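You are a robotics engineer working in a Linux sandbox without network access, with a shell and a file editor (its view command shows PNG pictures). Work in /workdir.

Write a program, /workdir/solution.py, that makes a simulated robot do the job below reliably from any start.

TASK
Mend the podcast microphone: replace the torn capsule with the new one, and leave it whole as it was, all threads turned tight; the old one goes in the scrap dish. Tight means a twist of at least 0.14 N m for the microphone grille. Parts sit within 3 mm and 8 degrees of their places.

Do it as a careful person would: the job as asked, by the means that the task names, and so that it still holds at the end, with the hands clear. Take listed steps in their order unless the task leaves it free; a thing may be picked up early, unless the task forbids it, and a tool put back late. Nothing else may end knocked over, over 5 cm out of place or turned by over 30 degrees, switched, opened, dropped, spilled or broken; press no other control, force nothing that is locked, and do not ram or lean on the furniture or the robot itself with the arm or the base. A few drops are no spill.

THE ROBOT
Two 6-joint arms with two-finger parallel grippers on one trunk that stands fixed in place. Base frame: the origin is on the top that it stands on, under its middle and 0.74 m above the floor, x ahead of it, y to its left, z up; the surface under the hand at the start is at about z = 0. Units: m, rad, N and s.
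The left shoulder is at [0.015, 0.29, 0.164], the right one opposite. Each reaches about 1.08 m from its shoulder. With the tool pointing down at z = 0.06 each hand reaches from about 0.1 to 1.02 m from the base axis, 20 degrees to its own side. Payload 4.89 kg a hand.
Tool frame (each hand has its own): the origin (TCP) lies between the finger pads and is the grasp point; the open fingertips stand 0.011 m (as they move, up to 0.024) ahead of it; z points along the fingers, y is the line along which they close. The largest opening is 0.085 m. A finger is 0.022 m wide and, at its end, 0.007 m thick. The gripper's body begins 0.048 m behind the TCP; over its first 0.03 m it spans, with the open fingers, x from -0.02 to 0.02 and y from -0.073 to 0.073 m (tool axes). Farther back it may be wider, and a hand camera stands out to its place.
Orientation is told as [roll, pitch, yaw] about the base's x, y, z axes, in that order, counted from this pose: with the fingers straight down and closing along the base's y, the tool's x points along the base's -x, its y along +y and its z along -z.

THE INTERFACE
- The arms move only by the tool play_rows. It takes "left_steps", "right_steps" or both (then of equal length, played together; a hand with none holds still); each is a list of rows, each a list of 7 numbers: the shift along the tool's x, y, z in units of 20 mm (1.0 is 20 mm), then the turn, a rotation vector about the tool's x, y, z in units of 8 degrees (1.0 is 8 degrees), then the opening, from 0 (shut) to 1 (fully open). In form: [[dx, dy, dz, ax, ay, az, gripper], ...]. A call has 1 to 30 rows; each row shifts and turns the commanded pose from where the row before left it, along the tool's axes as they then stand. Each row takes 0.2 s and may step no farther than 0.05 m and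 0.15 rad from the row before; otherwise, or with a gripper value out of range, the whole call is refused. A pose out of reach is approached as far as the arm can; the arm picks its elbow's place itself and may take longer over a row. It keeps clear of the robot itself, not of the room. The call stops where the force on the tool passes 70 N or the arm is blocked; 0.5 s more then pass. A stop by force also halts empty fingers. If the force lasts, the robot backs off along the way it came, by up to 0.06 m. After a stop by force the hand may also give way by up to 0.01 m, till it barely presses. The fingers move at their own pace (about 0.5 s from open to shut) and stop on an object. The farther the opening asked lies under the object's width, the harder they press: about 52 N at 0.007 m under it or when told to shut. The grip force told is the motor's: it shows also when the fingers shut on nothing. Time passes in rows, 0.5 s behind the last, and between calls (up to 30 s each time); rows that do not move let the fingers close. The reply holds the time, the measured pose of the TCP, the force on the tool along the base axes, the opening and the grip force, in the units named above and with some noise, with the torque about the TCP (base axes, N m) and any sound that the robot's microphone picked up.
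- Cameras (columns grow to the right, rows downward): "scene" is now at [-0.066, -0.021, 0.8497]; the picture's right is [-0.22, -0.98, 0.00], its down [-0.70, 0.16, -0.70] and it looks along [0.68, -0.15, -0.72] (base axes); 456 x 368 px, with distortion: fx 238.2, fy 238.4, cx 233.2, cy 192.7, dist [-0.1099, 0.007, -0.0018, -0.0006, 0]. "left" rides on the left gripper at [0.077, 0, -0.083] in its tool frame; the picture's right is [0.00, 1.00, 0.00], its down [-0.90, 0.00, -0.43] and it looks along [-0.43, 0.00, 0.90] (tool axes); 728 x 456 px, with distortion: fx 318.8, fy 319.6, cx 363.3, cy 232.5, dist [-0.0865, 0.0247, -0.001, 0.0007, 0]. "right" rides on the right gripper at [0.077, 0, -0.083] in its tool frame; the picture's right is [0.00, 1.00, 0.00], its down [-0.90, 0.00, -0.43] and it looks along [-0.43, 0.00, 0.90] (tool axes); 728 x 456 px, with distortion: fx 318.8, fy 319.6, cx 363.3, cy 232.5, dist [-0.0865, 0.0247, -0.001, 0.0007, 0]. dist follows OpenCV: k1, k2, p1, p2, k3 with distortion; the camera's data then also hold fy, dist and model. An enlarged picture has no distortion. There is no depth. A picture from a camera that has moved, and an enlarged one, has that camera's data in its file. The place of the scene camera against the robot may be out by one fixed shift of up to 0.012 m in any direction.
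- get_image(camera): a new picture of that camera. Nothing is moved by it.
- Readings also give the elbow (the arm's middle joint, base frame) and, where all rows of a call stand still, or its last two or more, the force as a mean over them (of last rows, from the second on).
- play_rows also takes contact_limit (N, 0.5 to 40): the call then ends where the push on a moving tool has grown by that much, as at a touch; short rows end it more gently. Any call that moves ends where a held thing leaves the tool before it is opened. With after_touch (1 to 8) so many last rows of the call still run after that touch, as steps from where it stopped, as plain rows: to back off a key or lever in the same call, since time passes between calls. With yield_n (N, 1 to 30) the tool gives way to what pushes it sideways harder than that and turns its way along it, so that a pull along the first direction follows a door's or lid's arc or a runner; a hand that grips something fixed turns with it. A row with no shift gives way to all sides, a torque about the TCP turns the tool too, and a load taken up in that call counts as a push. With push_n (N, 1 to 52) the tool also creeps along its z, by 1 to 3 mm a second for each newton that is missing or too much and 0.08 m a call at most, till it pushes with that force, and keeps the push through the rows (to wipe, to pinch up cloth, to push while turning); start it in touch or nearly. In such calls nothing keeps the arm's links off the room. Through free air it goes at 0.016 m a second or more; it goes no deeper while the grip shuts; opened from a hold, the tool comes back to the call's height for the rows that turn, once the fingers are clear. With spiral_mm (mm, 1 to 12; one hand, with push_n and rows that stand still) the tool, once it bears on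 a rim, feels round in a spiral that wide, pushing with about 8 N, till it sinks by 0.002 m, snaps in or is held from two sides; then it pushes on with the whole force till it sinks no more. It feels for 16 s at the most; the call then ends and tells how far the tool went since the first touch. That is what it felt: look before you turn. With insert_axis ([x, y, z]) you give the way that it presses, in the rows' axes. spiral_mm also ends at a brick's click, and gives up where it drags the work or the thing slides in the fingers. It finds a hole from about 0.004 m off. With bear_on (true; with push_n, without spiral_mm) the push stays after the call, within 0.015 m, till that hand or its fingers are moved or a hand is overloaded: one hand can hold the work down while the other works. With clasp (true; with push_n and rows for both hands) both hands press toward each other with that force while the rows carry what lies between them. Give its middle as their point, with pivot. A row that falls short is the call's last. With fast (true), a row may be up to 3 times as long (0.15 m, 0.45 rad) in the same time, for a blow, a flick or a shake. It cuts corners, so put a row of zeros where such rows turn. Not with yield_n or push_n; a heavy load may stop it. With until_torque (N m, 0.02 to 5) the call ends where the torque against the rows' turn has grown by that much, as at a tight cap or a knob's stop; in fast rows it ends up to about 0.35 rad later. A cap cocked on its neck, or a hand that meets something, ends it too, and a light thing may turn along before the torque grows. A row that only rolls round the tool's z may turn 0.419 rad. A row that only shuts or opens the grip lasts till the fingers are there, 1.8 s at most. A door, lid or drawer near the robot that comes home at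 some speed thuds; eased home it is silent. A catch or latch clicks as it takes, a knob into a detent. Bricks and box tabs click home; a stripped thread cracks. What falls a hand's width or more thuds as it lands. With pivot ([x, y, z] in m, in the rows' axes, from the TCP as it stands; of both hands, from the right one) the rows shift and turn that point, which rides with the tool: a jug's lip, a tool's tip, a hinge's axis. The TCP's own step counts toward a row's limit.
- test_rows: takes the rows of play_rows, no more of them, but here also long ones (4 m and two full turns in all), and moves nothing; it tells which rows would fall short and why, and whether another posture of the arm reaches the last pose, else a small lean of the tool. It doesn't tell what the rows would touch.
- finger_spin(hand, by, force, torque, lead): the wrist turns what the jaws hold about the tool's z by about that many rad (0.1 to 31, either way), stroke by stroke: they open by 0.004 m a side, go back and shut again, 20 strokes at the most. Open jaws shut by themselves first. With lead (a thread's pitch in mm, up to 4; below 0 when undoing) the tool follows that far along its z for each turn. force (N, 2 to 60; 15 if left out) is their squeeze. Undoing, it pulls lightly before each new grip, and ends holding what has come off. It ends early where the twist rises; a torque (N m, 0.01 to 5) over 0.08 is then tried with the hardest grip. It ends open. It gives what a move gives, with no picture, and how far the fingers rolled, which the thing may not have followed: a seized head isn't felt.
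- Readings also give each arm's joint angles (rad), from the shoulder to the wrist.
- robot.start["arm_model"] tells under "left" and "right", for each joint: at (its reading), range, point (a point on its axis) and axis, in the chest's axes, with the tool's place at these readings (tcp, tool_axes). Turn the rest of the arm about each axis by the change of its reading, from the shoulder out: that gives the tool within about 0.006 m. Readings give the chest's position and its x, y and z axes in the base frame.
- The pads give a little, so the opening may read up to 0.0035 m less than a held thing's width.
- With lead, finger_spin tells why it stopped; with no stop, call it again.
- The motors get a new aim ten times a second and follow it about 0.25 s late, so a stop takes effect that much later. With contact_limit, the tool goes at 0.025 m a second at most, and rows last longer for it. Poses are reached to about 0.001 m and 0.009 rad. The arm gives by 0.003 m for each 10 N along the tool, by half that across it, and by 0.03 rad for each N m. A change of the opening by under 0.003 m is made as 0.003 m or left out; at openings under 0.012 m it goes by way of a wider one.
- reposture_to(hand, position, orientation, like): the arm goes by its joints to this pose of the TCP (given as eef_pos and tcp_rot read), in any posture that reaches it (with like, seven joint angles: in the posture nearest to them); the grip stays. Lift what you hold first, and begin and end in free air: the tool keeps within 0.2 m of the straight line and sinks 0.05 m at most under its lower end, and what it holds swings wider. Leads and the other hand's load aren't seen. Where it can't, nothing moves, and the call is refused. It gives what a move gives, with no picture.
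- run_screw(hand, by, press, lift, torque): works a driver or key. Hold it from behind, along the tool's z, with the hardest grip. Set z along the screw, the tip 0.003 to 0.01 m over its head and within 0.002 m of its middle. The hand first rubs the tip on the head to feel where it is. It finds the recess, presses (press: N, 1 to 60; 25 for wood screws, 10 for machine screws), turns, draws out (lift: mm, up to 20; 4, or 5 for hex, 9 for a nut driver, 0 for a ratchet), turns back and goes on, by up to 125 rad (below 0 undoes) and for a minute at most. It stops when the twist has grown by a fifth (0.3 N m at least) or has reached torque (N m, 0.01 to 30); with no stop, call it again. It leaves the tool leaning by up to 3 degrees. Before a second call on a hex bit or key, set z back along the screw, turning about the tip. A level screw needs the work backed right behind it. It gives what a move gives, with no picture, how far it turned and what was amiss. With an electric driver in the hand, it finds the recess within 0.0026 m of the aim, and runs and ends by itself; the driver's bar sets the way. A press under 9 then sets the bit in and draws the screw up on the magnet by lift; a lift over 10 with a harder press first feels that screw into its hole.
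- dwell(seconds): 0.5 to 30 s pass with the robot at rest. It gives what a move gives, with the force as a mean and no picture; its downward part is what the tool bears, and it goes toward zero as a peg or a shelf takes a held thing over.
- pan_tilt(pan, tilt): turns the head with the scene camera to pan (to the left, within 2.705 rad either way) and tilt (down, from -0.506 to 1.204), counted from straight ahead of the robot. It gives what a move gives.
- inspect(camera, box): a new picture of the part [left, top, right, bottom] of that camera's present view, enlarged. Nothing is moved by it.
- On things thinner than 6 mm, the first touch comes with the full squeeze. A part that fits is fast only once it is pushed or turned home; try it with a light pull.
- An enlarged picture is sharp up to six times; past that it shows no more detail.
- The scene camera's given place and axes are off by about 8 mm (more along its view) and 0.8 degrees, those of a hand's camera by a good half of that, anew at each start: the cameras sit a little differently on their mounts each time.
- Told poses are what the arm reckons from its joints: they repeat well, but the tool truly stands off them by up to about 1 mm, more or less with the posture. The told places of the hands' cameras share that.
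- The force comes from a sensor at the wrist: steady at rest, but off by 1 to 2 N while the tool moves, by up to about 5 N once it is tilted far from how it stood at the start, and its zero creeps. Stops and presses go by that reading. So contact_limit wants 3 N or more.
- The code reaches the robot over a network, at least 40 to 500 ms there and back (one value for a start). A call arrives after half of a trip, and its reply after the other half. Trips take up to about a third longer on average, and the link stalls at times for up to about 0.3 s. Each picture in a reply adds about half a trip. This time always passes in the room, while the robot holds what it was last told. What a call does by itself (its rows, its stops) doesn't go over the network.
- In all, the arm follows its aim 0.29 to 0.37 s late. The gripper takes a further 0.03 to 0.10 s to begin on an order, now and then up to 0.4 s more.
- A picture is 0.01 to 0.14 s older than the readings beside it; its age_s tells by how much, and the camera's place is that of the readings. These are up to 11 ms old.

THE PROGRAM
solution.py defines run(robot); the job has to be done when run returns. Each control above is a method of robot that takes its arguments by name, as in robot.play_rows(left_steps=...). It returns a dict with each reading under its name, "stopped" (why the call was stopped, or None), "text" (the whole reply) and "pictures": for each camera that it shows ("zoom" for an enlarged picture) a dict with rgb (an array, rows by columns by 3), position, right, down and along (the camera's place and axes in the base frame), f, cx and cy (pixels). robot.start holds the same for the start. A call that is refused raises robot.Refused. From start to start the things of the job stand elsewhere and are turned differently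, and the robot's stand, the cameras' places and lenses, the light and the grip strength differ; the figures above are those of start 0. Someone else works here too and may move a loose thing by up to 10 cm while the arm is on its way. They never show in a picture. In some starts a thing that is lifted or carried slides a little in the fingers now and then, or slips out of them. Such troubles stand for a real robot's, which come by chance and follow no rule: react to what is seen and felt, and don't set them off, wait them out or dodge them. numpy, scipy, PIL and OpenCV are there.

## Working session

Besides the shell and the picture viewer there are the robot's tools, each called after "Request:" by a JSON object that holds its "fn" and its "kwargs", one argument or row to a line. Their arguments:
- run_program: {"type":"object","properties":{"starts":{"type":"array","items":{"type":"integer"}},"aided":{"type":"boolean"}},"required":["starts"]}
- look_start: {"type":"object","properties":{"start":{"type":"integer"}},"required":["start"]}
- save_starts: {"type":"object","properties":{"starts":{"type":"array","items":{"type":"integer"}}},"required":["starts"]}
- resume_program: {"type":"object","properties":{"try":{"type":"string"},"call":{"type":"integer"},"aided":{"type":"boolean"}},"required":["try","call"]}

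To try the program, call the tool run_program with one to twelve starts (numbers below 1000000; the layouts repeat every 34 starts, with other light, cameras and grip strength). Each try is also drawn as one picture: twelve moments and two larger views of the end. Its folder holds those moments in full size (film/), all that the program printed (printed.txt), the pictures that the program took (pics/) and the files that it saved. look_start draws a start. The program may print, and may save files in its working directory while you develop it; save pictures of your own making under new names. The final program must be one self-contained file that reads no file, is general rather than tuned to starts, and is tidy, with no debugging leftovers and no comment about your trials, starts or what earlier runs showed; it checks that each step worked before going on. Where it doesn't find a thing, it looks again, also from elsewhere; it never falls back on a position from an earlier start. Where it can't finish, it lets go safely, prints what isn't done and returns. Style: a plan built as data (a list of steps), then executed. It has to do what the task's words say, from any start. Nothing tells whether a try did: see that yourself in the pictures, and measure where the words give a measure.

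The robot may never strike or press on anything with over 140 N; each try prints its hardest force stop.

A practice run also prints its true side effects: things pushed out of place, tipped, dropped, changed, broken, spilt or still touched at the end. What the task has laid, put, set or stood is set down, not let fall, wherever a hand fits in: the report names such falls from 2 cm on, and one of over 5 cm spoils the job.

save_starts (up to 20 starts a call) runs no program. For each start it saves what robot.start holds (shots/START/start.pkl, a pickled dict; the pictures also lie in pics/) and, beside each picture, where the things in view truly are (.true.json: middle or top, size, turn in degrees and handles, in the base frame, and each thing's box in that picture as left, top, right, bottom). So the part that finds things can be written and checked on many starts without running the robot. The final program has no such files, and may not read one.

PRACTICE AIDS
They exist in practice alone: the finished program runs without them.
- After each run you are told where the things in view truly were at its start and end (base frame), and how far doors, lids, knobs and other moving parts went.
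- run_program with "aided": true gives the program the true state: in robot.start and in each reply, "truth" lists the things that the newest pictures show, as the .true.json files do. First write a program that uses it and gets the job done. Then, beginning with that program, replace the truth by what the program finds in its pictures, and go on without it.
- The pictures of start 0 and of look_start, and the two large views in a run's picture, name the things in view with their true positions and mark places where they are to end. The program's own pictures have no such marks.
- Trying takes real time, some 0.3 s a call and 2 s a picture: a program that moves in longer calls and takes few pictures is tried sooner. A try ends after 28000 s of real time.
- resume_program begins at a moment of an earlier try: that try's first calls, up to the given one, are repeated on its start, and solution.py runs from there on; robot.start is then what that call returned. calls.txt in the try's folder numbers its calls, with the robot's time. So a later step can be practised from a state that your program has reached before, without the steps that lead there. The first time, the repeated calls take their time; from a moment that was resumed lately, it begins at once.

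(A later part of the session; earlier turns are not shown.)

View /tmp/s.png

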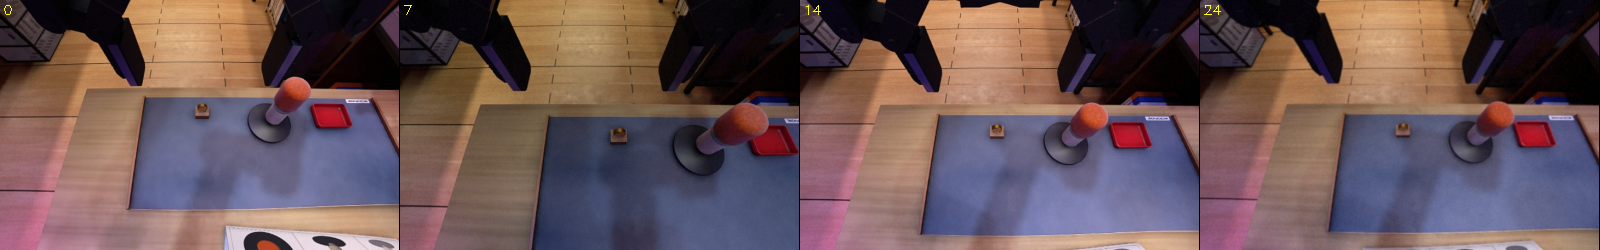

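```bash
cd /workdir && ls -la . src dev && cat src/00_head.py src/10_vision.py
```

```text
.:
total 40
drwxr-xr-x  8 agent agent 4096 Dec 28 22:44 .
drwxr-xr-x 22 root  root  4096 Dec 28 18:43 ..
drwxr-xr-x  2 agent agent 4096 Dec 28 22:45 dev
drwxr-xr-x  2 agent agent 4096 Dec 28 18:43 pics
drwxr-xr-x 50 agent agent 4096 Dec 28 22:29 runs
drwxr-xr-x 36 agent agent 4096 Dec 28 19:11 shots
-rw-r--r--  1 agent agent 4972 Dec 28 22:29 solution.py
drwxr-xr-x  2 agent agent 4096 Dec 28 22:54 src
drwxr-xr-x  3 agent agent 4096 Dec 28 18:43 start0

dev:
total 112
drwxr-xr-x 2 agent agent  4096 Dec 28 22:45 .
drwxr-xr-x 8 agent agent  4096 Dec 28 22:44 ..
-rw-r--r-- 1 agent agent 12043 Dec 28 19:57 a1.py
-rw-r--r-- 1 agent agent 15738 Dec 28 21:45 a2.py
-rw-r--r-- 1 agent agent  1057 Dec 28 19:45 com.py
-rw-r--r-- 1 agent agent   793 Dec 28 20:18 data.py
-rw-r--r-- 1 agent agent  1351 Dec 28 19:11 e1.py
-rw-r--r-- 1 agent agent  1272 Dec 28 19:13 e2.py
-rw-r--r-- 1 agent agent  1676 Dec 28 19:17 e3.py
-rw-r--r-- 1 agent agent  1926 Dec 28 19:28 e4.py
-rw-r--r-- 1 agent agent  2981 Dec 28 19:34 e5.py
-rw-r--r-- 1 agent agent  2407 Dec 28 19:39 e6.py
-rw-r--r-- 1 agent agent  2155 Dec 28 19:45 e7.py
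-rw-r--r-- 1 agent agent  2965 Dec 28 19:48 e8.py
-rw-r--r-- 1 agent agent   901 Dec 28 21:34 f1.py
-rw-r--r-- 1 agent agent  1351 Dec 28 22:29 f2.py
-rw-r--r-- 1 agent agent  2515 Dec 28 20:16 kin.py
-rw-r--r-- 1 agent agent  2805 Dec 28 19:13 lib0.py
-rw-r--r-- 1 agent agent  3621 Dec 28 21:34 lib1.py
-rw-r--r-- 1 agent agent   838 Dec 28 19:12 mont.py
-rw-r--r-- 1 agent agent  8034 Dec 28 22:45 tune.py
-rw-r--r-- 1 agent agent   672 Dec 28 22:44 vz.py

src:
total 36
drwxr-xr-x 2 agent agent  4096 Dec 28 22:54 .
drwxr-xr-x 8 agent agent  4096 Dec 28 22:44 ..
-rw-r--r-- 1 agent agent  2058 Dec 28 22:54 00_head.py
-rw-r--r-- 1 agent agent 12226 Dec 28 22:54 10_vision.py
-rw-r--r-- 1 agent agent  3383 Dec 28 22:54 20_things.py
-rw-r--r-- 1 agent agent  6993 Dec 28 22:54 30_arm.py
"""Mend the podcast microphone: strip it, swap its capsule and build it up again.

The right hand does the work. The left hand watches from the side and holds the
microphone down when something has to be pulled off it. Things are found by
matching their outlines to the edges in the pictures of the hand cameras.
Lengths are in m, except in the drawings of shapes, which are in mm.
"""
import itertools

import cv2
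import numpy as np
from scipy.spatial.transform import Rotation

MM, DEG = 1e-3, np.pi / 180
AHEAD, LEFT, UP = np.eye(3)
FLAT = AHEAD + LEFT

SKIN = 0.3 * MM                                  # depth from which a solid hides what lies in it
SIGHT_STEPS = np.geomspace(1, 160, 36) * MM      # where a line of sight is tested for obstacles
FAINT_EDGE = 0.015                               # slope of the log brightness that counts as half an edge
PIXEL_DOUBT = 3.0                                # spread of one edge point's position
NEAR, FAR = (10, 6, 4, 2.5, 2.5), (24, 16, 10, 6, 4, 2.5, 2.5)   # reach of the edge search, round by round


class Setback(Exception):
    """A step went wrong; it may be tried again."""


def spin(vector):
    return Rotation.from_rotvec(vector).as_matrix()


def pointing(yaw=0.0, lean=0.0):
    """Tool axes with the fingers down, turned by yaw and leant so that they point toward that side."""
    return spin(yaw * UP) @ spin(-lean * LEFT) @ np.diag([-1.0, 1.0, -1.0])


def heading(axes):
    """The yaw of a frame whose y axis is about level."""
    return np.arctan2(-axes[0, 1], axes[1, 1])


def wrapped(angle, period=2 * np.pi):
    return (angle + period / 2) % period - period / 2


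def apart(a, b):
    """Distance in the level."""
    return np.linalg.norm((a - b)[..., :2], axis=-1)


def grid(spans, step):
    """Middles of the cells, at most a step wide, that fill a box of these half widths."""
    counts = np.maximum(np.ceil(2 * np.asarray(spans) / step), 1).astype(int)
    cells = np.indices(counts).reshape(3, -1).T
    return ((cells + 0.5) / counts * 2 - 1) * spans, spans / counts


# ---------------------------------------------------------------- shapes

class Lathe:
    """A solid of revolution. The profile lists (radius, height, whether a line shows there) from the foot up."""

    def __init__(self, *profile):
        rows = np.array(profile, float)
        self.r, self.z, self.crease = rows[:, 0] * MM, rows[:, 1] * MM, rows[:, 2] > 0

    def holds(self, points):
        height = points[..., 2]
        within = (height > self.z[0] + SKIN) & (height < self.z[-1] - SKIN)
        return within & (apart(points, 0) < np.interp(height, self.z, self.r) - SKIN)

    def edges(self, eye, spacing):
        """Points and directions of the creases, and of the outline as seen from the eye."""
        r, z = np.r_[0, self.r, 0], np.r_[self.z[0], self.z, self.z[-1]]
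        out, up = np.diff(z), -np.diff(r)
        points, directions = [], []
        for i in range(1, len(r) - 1):
            angle = np.linspace(0, 2 * np.pi, int(2 * np.pi * r[i] / spacing) + 8, endpoint=False)
            radial = np.c_[np.cos(angle), np.sin(angle), 0 * angle]
            below, above = (out[k] * (radial @ eye - r[i]) + up[k] * (eye[2] - z[i]) > 0 for k in (i - 1, i))
            seen = below | above if self.crease[i - 1] else below != above
            points.append(r[i] * radial[seen] + z[i] * UP)
            directions.append(np.cross(UP, radial[seen]))
            cosine = (r[i] - up[i] * (eye[2] - z[i]) / max(out[i], 1e-9)) / np.hypot(*eye[:2])
            if out[i] > 0 and abs(cosine) < 1:
                for angle in np.arctan2(eye[1], eye[0]) + np.array([1, -1]) * np.arccos(cosine):
                    radial = np.array([np.cos(angle), np.sin(angle), 0])
                    line = segment(r[i] * radial + z[i] * UP, r[i + 1] * radial + z[i + 1] * UP, spacing)
                    points.append(line[0])
                    directions.append(line[1])
        return np.vstack(points), np.vstack(directions)


class Block:
    """A box between two corners; a flat one is just a drawn rectangle."""

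    def __init__(self, low, high):
        self.low, self.high = np.array(low) * MM, np.array(high) * MM

    def holds(self, points):
        return ((points > self.low + SKIN) & (points < self.high - SKIN)).all(-1)

    def edges(self, eye, spacing):
        corners = np.unique(list(itertools.product(*zip(self.low, self.high))), axis=0)
        lines = [segment(a, b, spacing) for a, b in itertools.combinations(corners, 2) if (a != b).sum() == 1]
        return np.vstack([line[0] for line in lines]), np.vstack([line[1] for line in lines])


class Raised:
    """A solid that stands at some height in its body, and may be turned there."""

    def __init__(self, solid, height, axes=np.eye(3)):
        self.solid, self.shift, self.axes = solid, height * UP, axes

    def holds(self, points):
        return self.solid.holds((points - self.shift) @ self.axes)

    def edges(self, eye, spacing):
        points, directions = self.solid.edges((eye - self.shift) @ self.axes, spacing)
        return points @ self.axes.T + self.shift, directions @ self.axes.T


def segment(a, b, spacing):
    length = np.linalg.norm(b - a)
    count = int(length / spacing + 0.5)
    share = (np.arange(count)[:, None] + 0.5) / max(count, 1)
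    return a + share * (b - a), np.tile((b - a) / length, (count, 1))


class Body:
    """Solids with a common pose. One without solids stands for the error in a camera's told pose."""

    def __init__(self, solids=(), position=(0, 0, 0), axes=np.eye(3), radius=0.0, height=0.0):
        self.solids, self.position, self.axes = list(solids), np.array(position, float), axes
        self.radius, self.height = radius, height

    @property
    def middle(self):
        return self.position + self.height / 2 * self.axes[:, 2]

    @property
    def tilt(self):
        return np.arccos(min(self.axes[2, 2], 1.0))

    def nudged(self, step):
        return self.position + step[:3], spin(step[3:]) @ self.axes

    def holds(self, points):
        local = (points - self.position) @ self.axes
        return np.any([solid.holds(local) for solid in self.solids], axis=0)


# ---------------------------------------------------------------- seeing

class View:
    """An undistorted picture in which the outlines of bodies are sought."""

    def __init__(self, picture, mount, screens=()):
        self.rgb, self.mount, self.screens = picture['rgb'], mount, list(screens)
        self.origin = np.array(picture['position'])
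        self.axes = np.array([picture['right'], picture['down'], picture['along']])
        self.f, self.middle = picture['f'], np.array([picture['cx'], picture['cy']])
        self.size = np.array(self.rgb.shape[1::-1])
        self.tones = np.log(cv2.GaussianBlur(self.rgb.astype(np.float32), (0, 0), 0.9) + 15)
        self.grains = {}

    @property
    def eye(self):
        return self.origin - self.mount.position @ self.mount.axes @ self.axes

    def project(self, points, mount=None):
        shift, turn = mount or (self.mount.position, self.mount.axes)
        q = (points - self.origin) @ (turn @ self.axes).T + shift
        return self.f * q[..., :2] / np.maximum(q[..., 2:], 1e-3) + self.middle

    def shows(self, pixels, margin=2):
        return ((pixels > margin) & (pixels < self.size - 1 - margin)).all(-1)

    def pixel(self, point):
        """The length that one pixel covers at this point."""
        return np.linalg.norm(point - self.eye) / self.f

    def outline(self, body, others=(), spacing=4):
        """The body's unhidden edge points in its own frame, with the edges' normals in the picture."""
        eye = (self.eye - body.position) @ body.axes
        parts = [solid.edges(eye, spacing * self.pixel(body.middle)) for solid in body.solids]
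        local, along = (np.vstack(each) for each in zip(*parts))
        points = local @ body.axes.T + body.position
        sight = self.eye - points
        sight /= np.linalg.norm(sight, axis=1, keepdims=True)
        rays = points[:, None] + sight[:, None] * SIGHT_STEPS[:, None]
        hidden = np.any([each.holds(rays).any(1) for each in {body, *others, *self.screens}], axis=0)
        tangent = self.project(points + 1e-4 * along @ body.axes.T) - self.project(points)
        normals = tangent[:, ::-1] * [1, -1] / (np.linalg.norm(tangent, axis=1, keepdims=True) + 1e-12)
        return local[~hidden], normals[~hidden]

    def grain(self, blur):
        """Per pixel the doubled angle of the edge there, as a vector that is long only at clear edges."""
        if blur not in self.grains:
            gx, gy = (cv2.Sobel(self.tones, cv2.CV_32F, *order, scale=1 / 8) for order in ((1, 0), (0, 1)))
            xx, yy, xy = (cv2.GaussianBlur(m.sum(2), (0, 0), blur) for m in (gx * gx, gy * gy, gx * gy))
            self.grains[blur] = np.dstack([xx - yy, 2 * xy]) / (xx + yy + FAINT_EDGE ** 2)[..., None]
        return self.grains[blur]

    def agreement(self, body, others=(), shifts=np.zeros((1, 3)), blur=1, spacing=4):
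        """How well the picture's edges follow the body's (1 at best), for each shift of the body."""
        local, normals = self.outline(body, others, spacing)
        pixels = self.project(local @ body.axes.T + body.position + shifts[:, None])
        shown = self.shows(pixels)
        u, v = np.where(shown[..., None], pixels + 0.5, 0).astype(int).transpose(2, 0, 1)
        doubled = np.c_[normals[:, 0] ** 2 - normals[:, 1] ** 2, 2 * normals[:, 0] * normals[:, 1]]
        votes = (self.grain(blur)[v, u] * doubled).sum(-1) * shown
        return votes.sum(1) / (np.maximum(shown.sum(1), 0.4 * len(local)) + 40 / spacing)

    def search(self, body, spans, turns=(0 * UP,), others=(), keep_off=()):
        """Shift the body within the spans, and turn it by one of the turns, to where it agrees best."""
        origin, axes = body.position, body.axes
        best = -1.0, origin, axes
        tiles, half_tile = grid(spans, 90 * self.pixel(body.middle))
        for tile, turn in itertools.product(tiles, turns):
            body.position, body.axes = origin + tile, spin(turn) @ axes
            if not self.shows(self.project(body.middle), -200):
                continue
            shifts = grid(half_tile, 2.5 * self.pixel(body.middle))[0]
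            scores = self.agreement(body, others, shifts, blur=2, spacing=6)
            for other in keep_off:
                scores[apart(body.middle + shifts, other.middle) < other.radius + body.radius / 2] = -1
            if scores.max() > best[0]:
                best = scores.max(), body.position + shifts[scores.argmax()], body.axes
        score, body.position, body.axes = best
        return score

    def colours(self, points):
        """Log red, green and blue at these points; not a number where they are out of the picture."""
        pixels = self.project(points)
        shown = self.shows(pixels)[..., None]
        u, v = np.moveaxis(np.where(shown, pixels + 0.5, 0).astype(int), -1, 0)
        return np.moveaxis(np.where(shown, self.tones[v, u], np.nan), -1, 0)

    def nearest_edges(self, pixels, normals, reach):
        """Signed distance along each normal to the clearest edge within reach, and how clear that is."""
        steps = np.arange(-reach - 1, reach + 1.1, 0.5)
        across = pixels[:, None] + steps[:, None] * normals[:, None]
        tangents = (normals[:, ::-1] * [1, -1])[:, None]
        strips = [(across + k * tangents).astype(np.float32) for k in (-2, -1, 0, 1, 2)]
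        tones = np.mean([cv2.remap(self.tones, strip, None, cv2.INTER_LINEAR) for strip in strips], axis=0)
        slope = np.linalg.norm(tones[:, 2:] - tones[:, :-2], axis=2)
        before, at, after, steps = slope[:, :-2], slope[:, 1:-1], slope[:, 2:], steps[2:-2]
        merit = ((at > before) & (at >= after)) * np.sqrt(at) * np.exp(-(steps / reach) ** 2)
        best = np.arange(len(pixels)), merit.argmax(1)
        before, at, after = before[best], at[best], after[best]
        offset = steps[best[1]] + 0.25 * (after - before) / np.maximum(2 * at - before - after, 1e-6)
        return offset, (merit[best] > 0) * at ** 2 / (at ** 2 + FAINT_EDGE ** 2)


def fit(views, bodies, freedom, reaches=NEAR):
    """Move the bodies and mounts named in freedom (spread of shift and turn) till the outlines match."""
    free = list(freedom)
    spread = np.array([freedom[each] for each in free], float)
    loose = spread > 0
    moved = np.zeros(loose.sum())

    def poses(step):
        steps = np.zeros(spread.shape)
        steps[loose] = step * spread[loose]
        return {each: each.nudged(row) for each, row in zip(free, steps)}

    for reach in reaches:
        marks = []
        for view, body in itertools.product(views, bodies):
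            local, normals = view.outline(body, bodies)
            pixels = view.project(local @ body.axes.T + body.position)
            shown = view.shows(pixels, reach + 3)
            if shown.any():
                offset, weight = view.nearest_edges(pixels[shown], normals[shown], reach)
                target = (pixels[shown] * normals[shown]).sum(1) + offset
                marks.append((view, body, local[shown], normals[shown], target, weight))
        if not marks:
            return

        def misses(step):
            pose, rows = poses(step), []
            for view, body, local, normals, target, _ in marks:
                position, axes = pose.get(body, (body.position, body.axes))
                pixels = view.project(local @ axes.T + position, pose.get(view.mount))
                rows.append((pixels * normals).sum(1) - target)
            return np.concatenate(rows)

        step, unit = np.zeros(len(moved)), np.eye(len(moved))
        miss = misses(step)
        slopes = np.array([misses(1e-3 * row) - miss for row in unit]).T / 1e-3
        clear = np.concatenate([mark[-1] for mark in marks])
        for _ in range(8):
            weighted = slopes.T * clear / (1 + ((miss + slopes @ step) / (0.3 * reach)) ** 2) ** 2 / PIXEL_DOUBT ** 2
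            step = -np.linalg.solve(weighted @ slopes + unit, weighted @ miss + moved)
        moved += step
        for each, (position, axes) in poses(step).items():
            each.position, each.axes = position, axes
```

```bash
cd /workdir && cat src/20_things.py src/30_arm.py
```

```text
# ---------------------------------------------------------------- the things of the job

MAT = 0.010            # height of the mat that everything stands on
HOLDER = 0.023         # height of the new capsule's foot in its holder
DISH_FLOOR = 0.014

MIC_SHAPE = [
    Lathe((65, 0, 1), (65, 9.1, 1), (64, 11.5, 0), (11, 11.6, 0), (10.6, 23.8, 0), (16.3, 29.2, 1), (23.7, 42.6, 1),
          (23.7, 103, 1), (23.7, 109.8, 1), (20, 110, 1), (20, 118, 1), (16, 118.2, 1), (16, 127, 0), (14.8, 128, 0)),
    Block((-2.7, -6.2, 128), (2.7, 6.2, 128)),
]
CAPSULE_SHAPE = [
    Raised(Lathe((12.3, -6, 1), (14.3, -4, 0), (14.3, 4, 0), (12.3, 6, 1)), 28.5 * MM, spin(90 * DEG * LEFT)),
    Block((-6, -9.8, 9), (6, 9.8, 15.3)),
    Block((-2.5, -5.8, 0.3), (2.5, 5.8, 9)),
]
SCREEN_SHAPE = [Lathe((18.9, 0, 1), (18.9, 4.7, 1), (18.9, 46.9, 0), (17, 50, 1))]
GRILLE_SHAPE = [Lathe((23.7, 0, 1), (23.7, 14.3, 1), (23.7, 60, 0), (21, 66, 1))]
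FOAM_SHAPE = [Lathe((28.6, 0, 1), (30, 4, 0), (30, 52, 0), (29.4, 55.2, 0), (27.3, 59.4, 0), (22.3, 63.2, 0),
                    (18.4, 64, 0))]
DISH_SHAPE = [Block((-39.5, -54.5, 2), (39.5, 54.5, 22))]

# seat: of its foot over the microphone's; hold: of the grasped point over its foot;
# ahead: of that point before the TCP; opening and squeeze: of the fingers; lean: of the hand that fits it
CAPSULE = dict(shape=CAPSULE_SHAPE, radius=0.0145, height=0.043, seat=0.119, hold=0.0285, ahead=0.011,
               opening=0.044, squeeze=0.0, keyed=True)
PARTS = {
    'torn capsule': CAPSULE,
    'new capsule': dict(CAPSULE, lean=30 * DEG),
    'pop screen': dict(shape=SCREEN_SHAPE, radius=0.019, height=0.050, seat=0.118, hold=0.038,
                       opening=0.054, squeeze=0.034),
    'grille': dict(shape=GRILLE_SHAPE, radius=0.024, height=0.066, seat=0.110, hold=0.044,
                   opening=0.062, squeeze=0.042),
    'foam': dict(shape=FOAM_SHAPE, radius=0.030, height=0.064, seat=0.122, hold=0.031,
                 opening=0.076, squeeze=0.0563),
}


class Part(Body):
    """Something that goes on the microphone, with the way to hold it."""

    def __init__(self, name, shape, radius, height, seat, hold, opening, squeeze, ahead=0.0, lean=0.0, keyed=False):
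        super().__init__(shape, radius=radius, height=height)
        self.name, self.seat, self.hold, self.ahead = name, seat, hold, ahead
        self.opening, self.squeeze, self.lean, self.keyed = opening, squeeze, lean, keyed
        self.on_mat = False

    def grasp_point(self, axes):
        """Where the TCP of a tool with these axes has to be."""
        return self.position + self.hold * self.axes[:, 2] - self.ahead * axes[:, 2]


class Microphone(Body):
    """The microphone with the parts that are known to sit on it."""

    def __init__(self, stack):
        super().__init__(position=(0.55, 0, MAT), radius=0.065)
        self.dress(stack)

    def dress(self, stack):
        self.stack = stack
        self.solids = MIC_SHAPE + [Raised(solid, part.seat) for part in stack for solid in part.solids]
        self.height = max([0.128] + [part.seat + part.height for part in stack])

    def strip(self, part):
        self.dress([each for each in self.stack if each is not part])

    def at(self, x=0.0, y=0.0, z=0.0):
        """The point so far ahead and to the left of the axis, at height z."""
        return self.position * FLAT + (x, y, z)


# ---------------------------------------------------------------- moving

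FULL_OPENING = 0.085
ROW_SHIFT, ROW_TURN = 0.020, 8 * DEG      # the units of a row
WRIST_RANGE = 2.9                         # how far the hand is rolled either way


class Arm:
    """One arm, moved by poses in the base frame, with its gripper and camera."""

    def __init__(self, robot, side, readings):
        self.robot, self.side, self.readings = robot, side, readings
        self.aim = self.position, self.axes
        self.opening = min(self.width, FULL_OPENING)
        self.load = self.load_pose = None
        self.mount = Body()
        self.lens = robot.start['pictures'][side]
        self.lens_place = (self.lens['position'] - self.position) @ self.axes
        self.lens_axes = np.array([self.lens[name] for name in ('right', 'down', 'along')]) @ self.axes

    def read(self, name):
        return np.array(self.readings[f'{self.side}_{name}'])

    @property
    def position(self):
        return self.read('eef_pos')

    @property
    def axes(self):
        return Rotation.from_euler('xyz', self.read('tcp_rot')).as_matrix() @ pointing()

    @property
    def width(self):
        return float(self.read('gripper_width'))

    @property
    def pan(self):
        """The yaw of the hand when its wrist is in the middle of its range."""
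        return self.read('joint angles')[0]

    @property
    def gripping(self):
        return self.read('gripper_force') > 0.4 and self.width > 0.008

    def weigh(self):
        """The upward force on the tool, after a call that ended at rest."""
        return self.read('mean force' if f'{self.side}_mean force' in self.readings else 'contact_force')[2]

    def gripper(self):
        """Fingers and palm, as far as they hide things."""
        inner = self.width / 2 / MM - 1
        fingers = [Block((-12, y, -50), (12, y + 23, 22)) for y in (inner, -inner - 23)]
        return Body(fingers + [Block((-22, -75, -150), (22, 75, -40))], self.position, self.axes)

    def picture(self, point=None, radius=None):
        """An undistorted picture of a ball round the point, or of all that the camera sees."""
        size = np.array(self.lens['rgb'].shape[1::-1])
        box = [0, 0, *size]
        if point is not None:
            x, y, depth = self.lens_axes @ ((point - self.position) @ self.axes - self.lens_place)
            ray = np.array([x, y]) / max(depth, 0.03)
            middle = self.lens['f'] * ray / (1 - self.lens['dist'][0] * ray @ ray) + (self.lens['cx'], self.lens['cy'])
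            half = size / 2 * min(2 * self.lens['f'] * radius / max(depth, 0.03) / size[1], 1)
            middle = np.clip(middle, half, size - half)
            box = [*(middle - half), *(middle + half)]
        return self.robot.inspect(camera=self.side, box=[int(edge) for edge in box])['pictures']['zoom']

    def play(self, poses, rest=0, **options):
        """Run through the poses and rest for some rows. Returns why the arm stopped early, if it did."""
        rows = []
        for position, axes in [*poses] + [poses[-1] if poses else self.aim] * rest:
            shift = (position - self.aim[0]) @ self.aim[1] / ROW_SHIFT
            turn = Rotation.from_matrix(self.aim[1].T @ axes).as_rotvec() / ROW_TURN
            rows.append(np.r_[shift, turn, self.opening / FULL_OPENING].round(6).tolist())
            self.aim = position, axes
        for first in range(0, len(rows), 30):
            try:
                reply = self.robot.play_rows(**{f'{self.side}_steps': rows[first:first + 30]}, **options)
            except self.robot.Refused as refusal:
                self.aim = self.position, self.axes
                raise Setback(f'a move was refused: {refusal}') from refusal
            self.readings.update(reply)
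            if self.load:
                self.load.position = self.position + self.axes @ self.load_pose[0]
                self.load.axes = self.axes @ self.load_pose[1]
            if reply['stopped']:
                self.aim = self.position, self.axes
                return reply['stopped']
        return None

    def line(self, position, axes, step):
        """Poses on the straight way to this one, along which the wrist stays in its range."""
        start, start_axes = self.aim
        yaw, end_yaw = (self.pan + wrapped(heading(each) - self.pan) for each in (start_axes, axes))
        stance = spin(-yaw * UP) @ start_axes
        lean = Rotation.from_matrix(spin(-end_yaw * UP) @ axes @ stance.T).as_rotvec()
        rows = max(np.linalg.norm(position - start) / step, (abs(end_yaw - yaw) + np.linalg.norm(lean)) / 0.145, 1)
        return [(start + share * (position - start), spin((yaw + share * (end_yaw - yaw)) * UP) @ spin(share * lean) @ stance)
                for share in np.linspace(0, 1, int(np.ceil(rows - 1e-6)) + 1)[1:]]

    def move(self, position=None, axes=None, step=0.04, rest=0, **options):
        """Go straight to a pose. Returns why the arm stopped short of it, if it did."""
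        position = self.aim[0] if position is None else position
        axes = self.aim[1] if axes is None else axes
        for _ in range(4):
            stop = self.play(self.line(position, axes, step), rest, **options)
            if self.load and not self.gripping:
                raise Setback(f'the {self.load.name} has left the fingers')
            if not stop or 'left the tool' not in stop:
                break
        return stop

    def shift(self, height, **options):
        return self.move(self.aim[0] + height * UP, **options)

    def go(self, position=None, axes=None, **options):
        """Move through free air."""
        if self.move(position, axes, **options):
            raise Setback(f'the {self.side} hand met something on its way')

    def settle(self, position, axes=None, **options):
        """Go to a pose, come to rest and take out what the readings show to be missing."""
        axes = self.aim[1] if axes is None else axes
        self.go(position, axes, rest=1, **options)
        missing = np.linalg.norm(self.position - position)
        if missing > 0.02:
            raise Setback(f'the {self.side} hand cannot reach its place')
        if missing > 0.5 * MM or Rotation.from_matrix(self.axes @ axes.T).magnitude() > 0.006:
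            self.aim = self.position, self.axes
            self.go(position, axes, rest=1)

    def grip(self, opening):
        self.opening = opening
        self.play([], rest=1)

    def take(self, part):
        """From now on the part rides with the tool as it stands."""
        self.load = part
        self.load_pose = (part.position - self.position) @ self.axes, self.axes.T @ part.axes

    def pose_for(self, position, axes):
        """The tool's pose that gives its load this one."""
        tool = axes @ self.load_pose[1].T
        return position - tool @ self.load_pose[0], tool

    def release(self, opening):
        self.load = None
        self.grip(opening)
```

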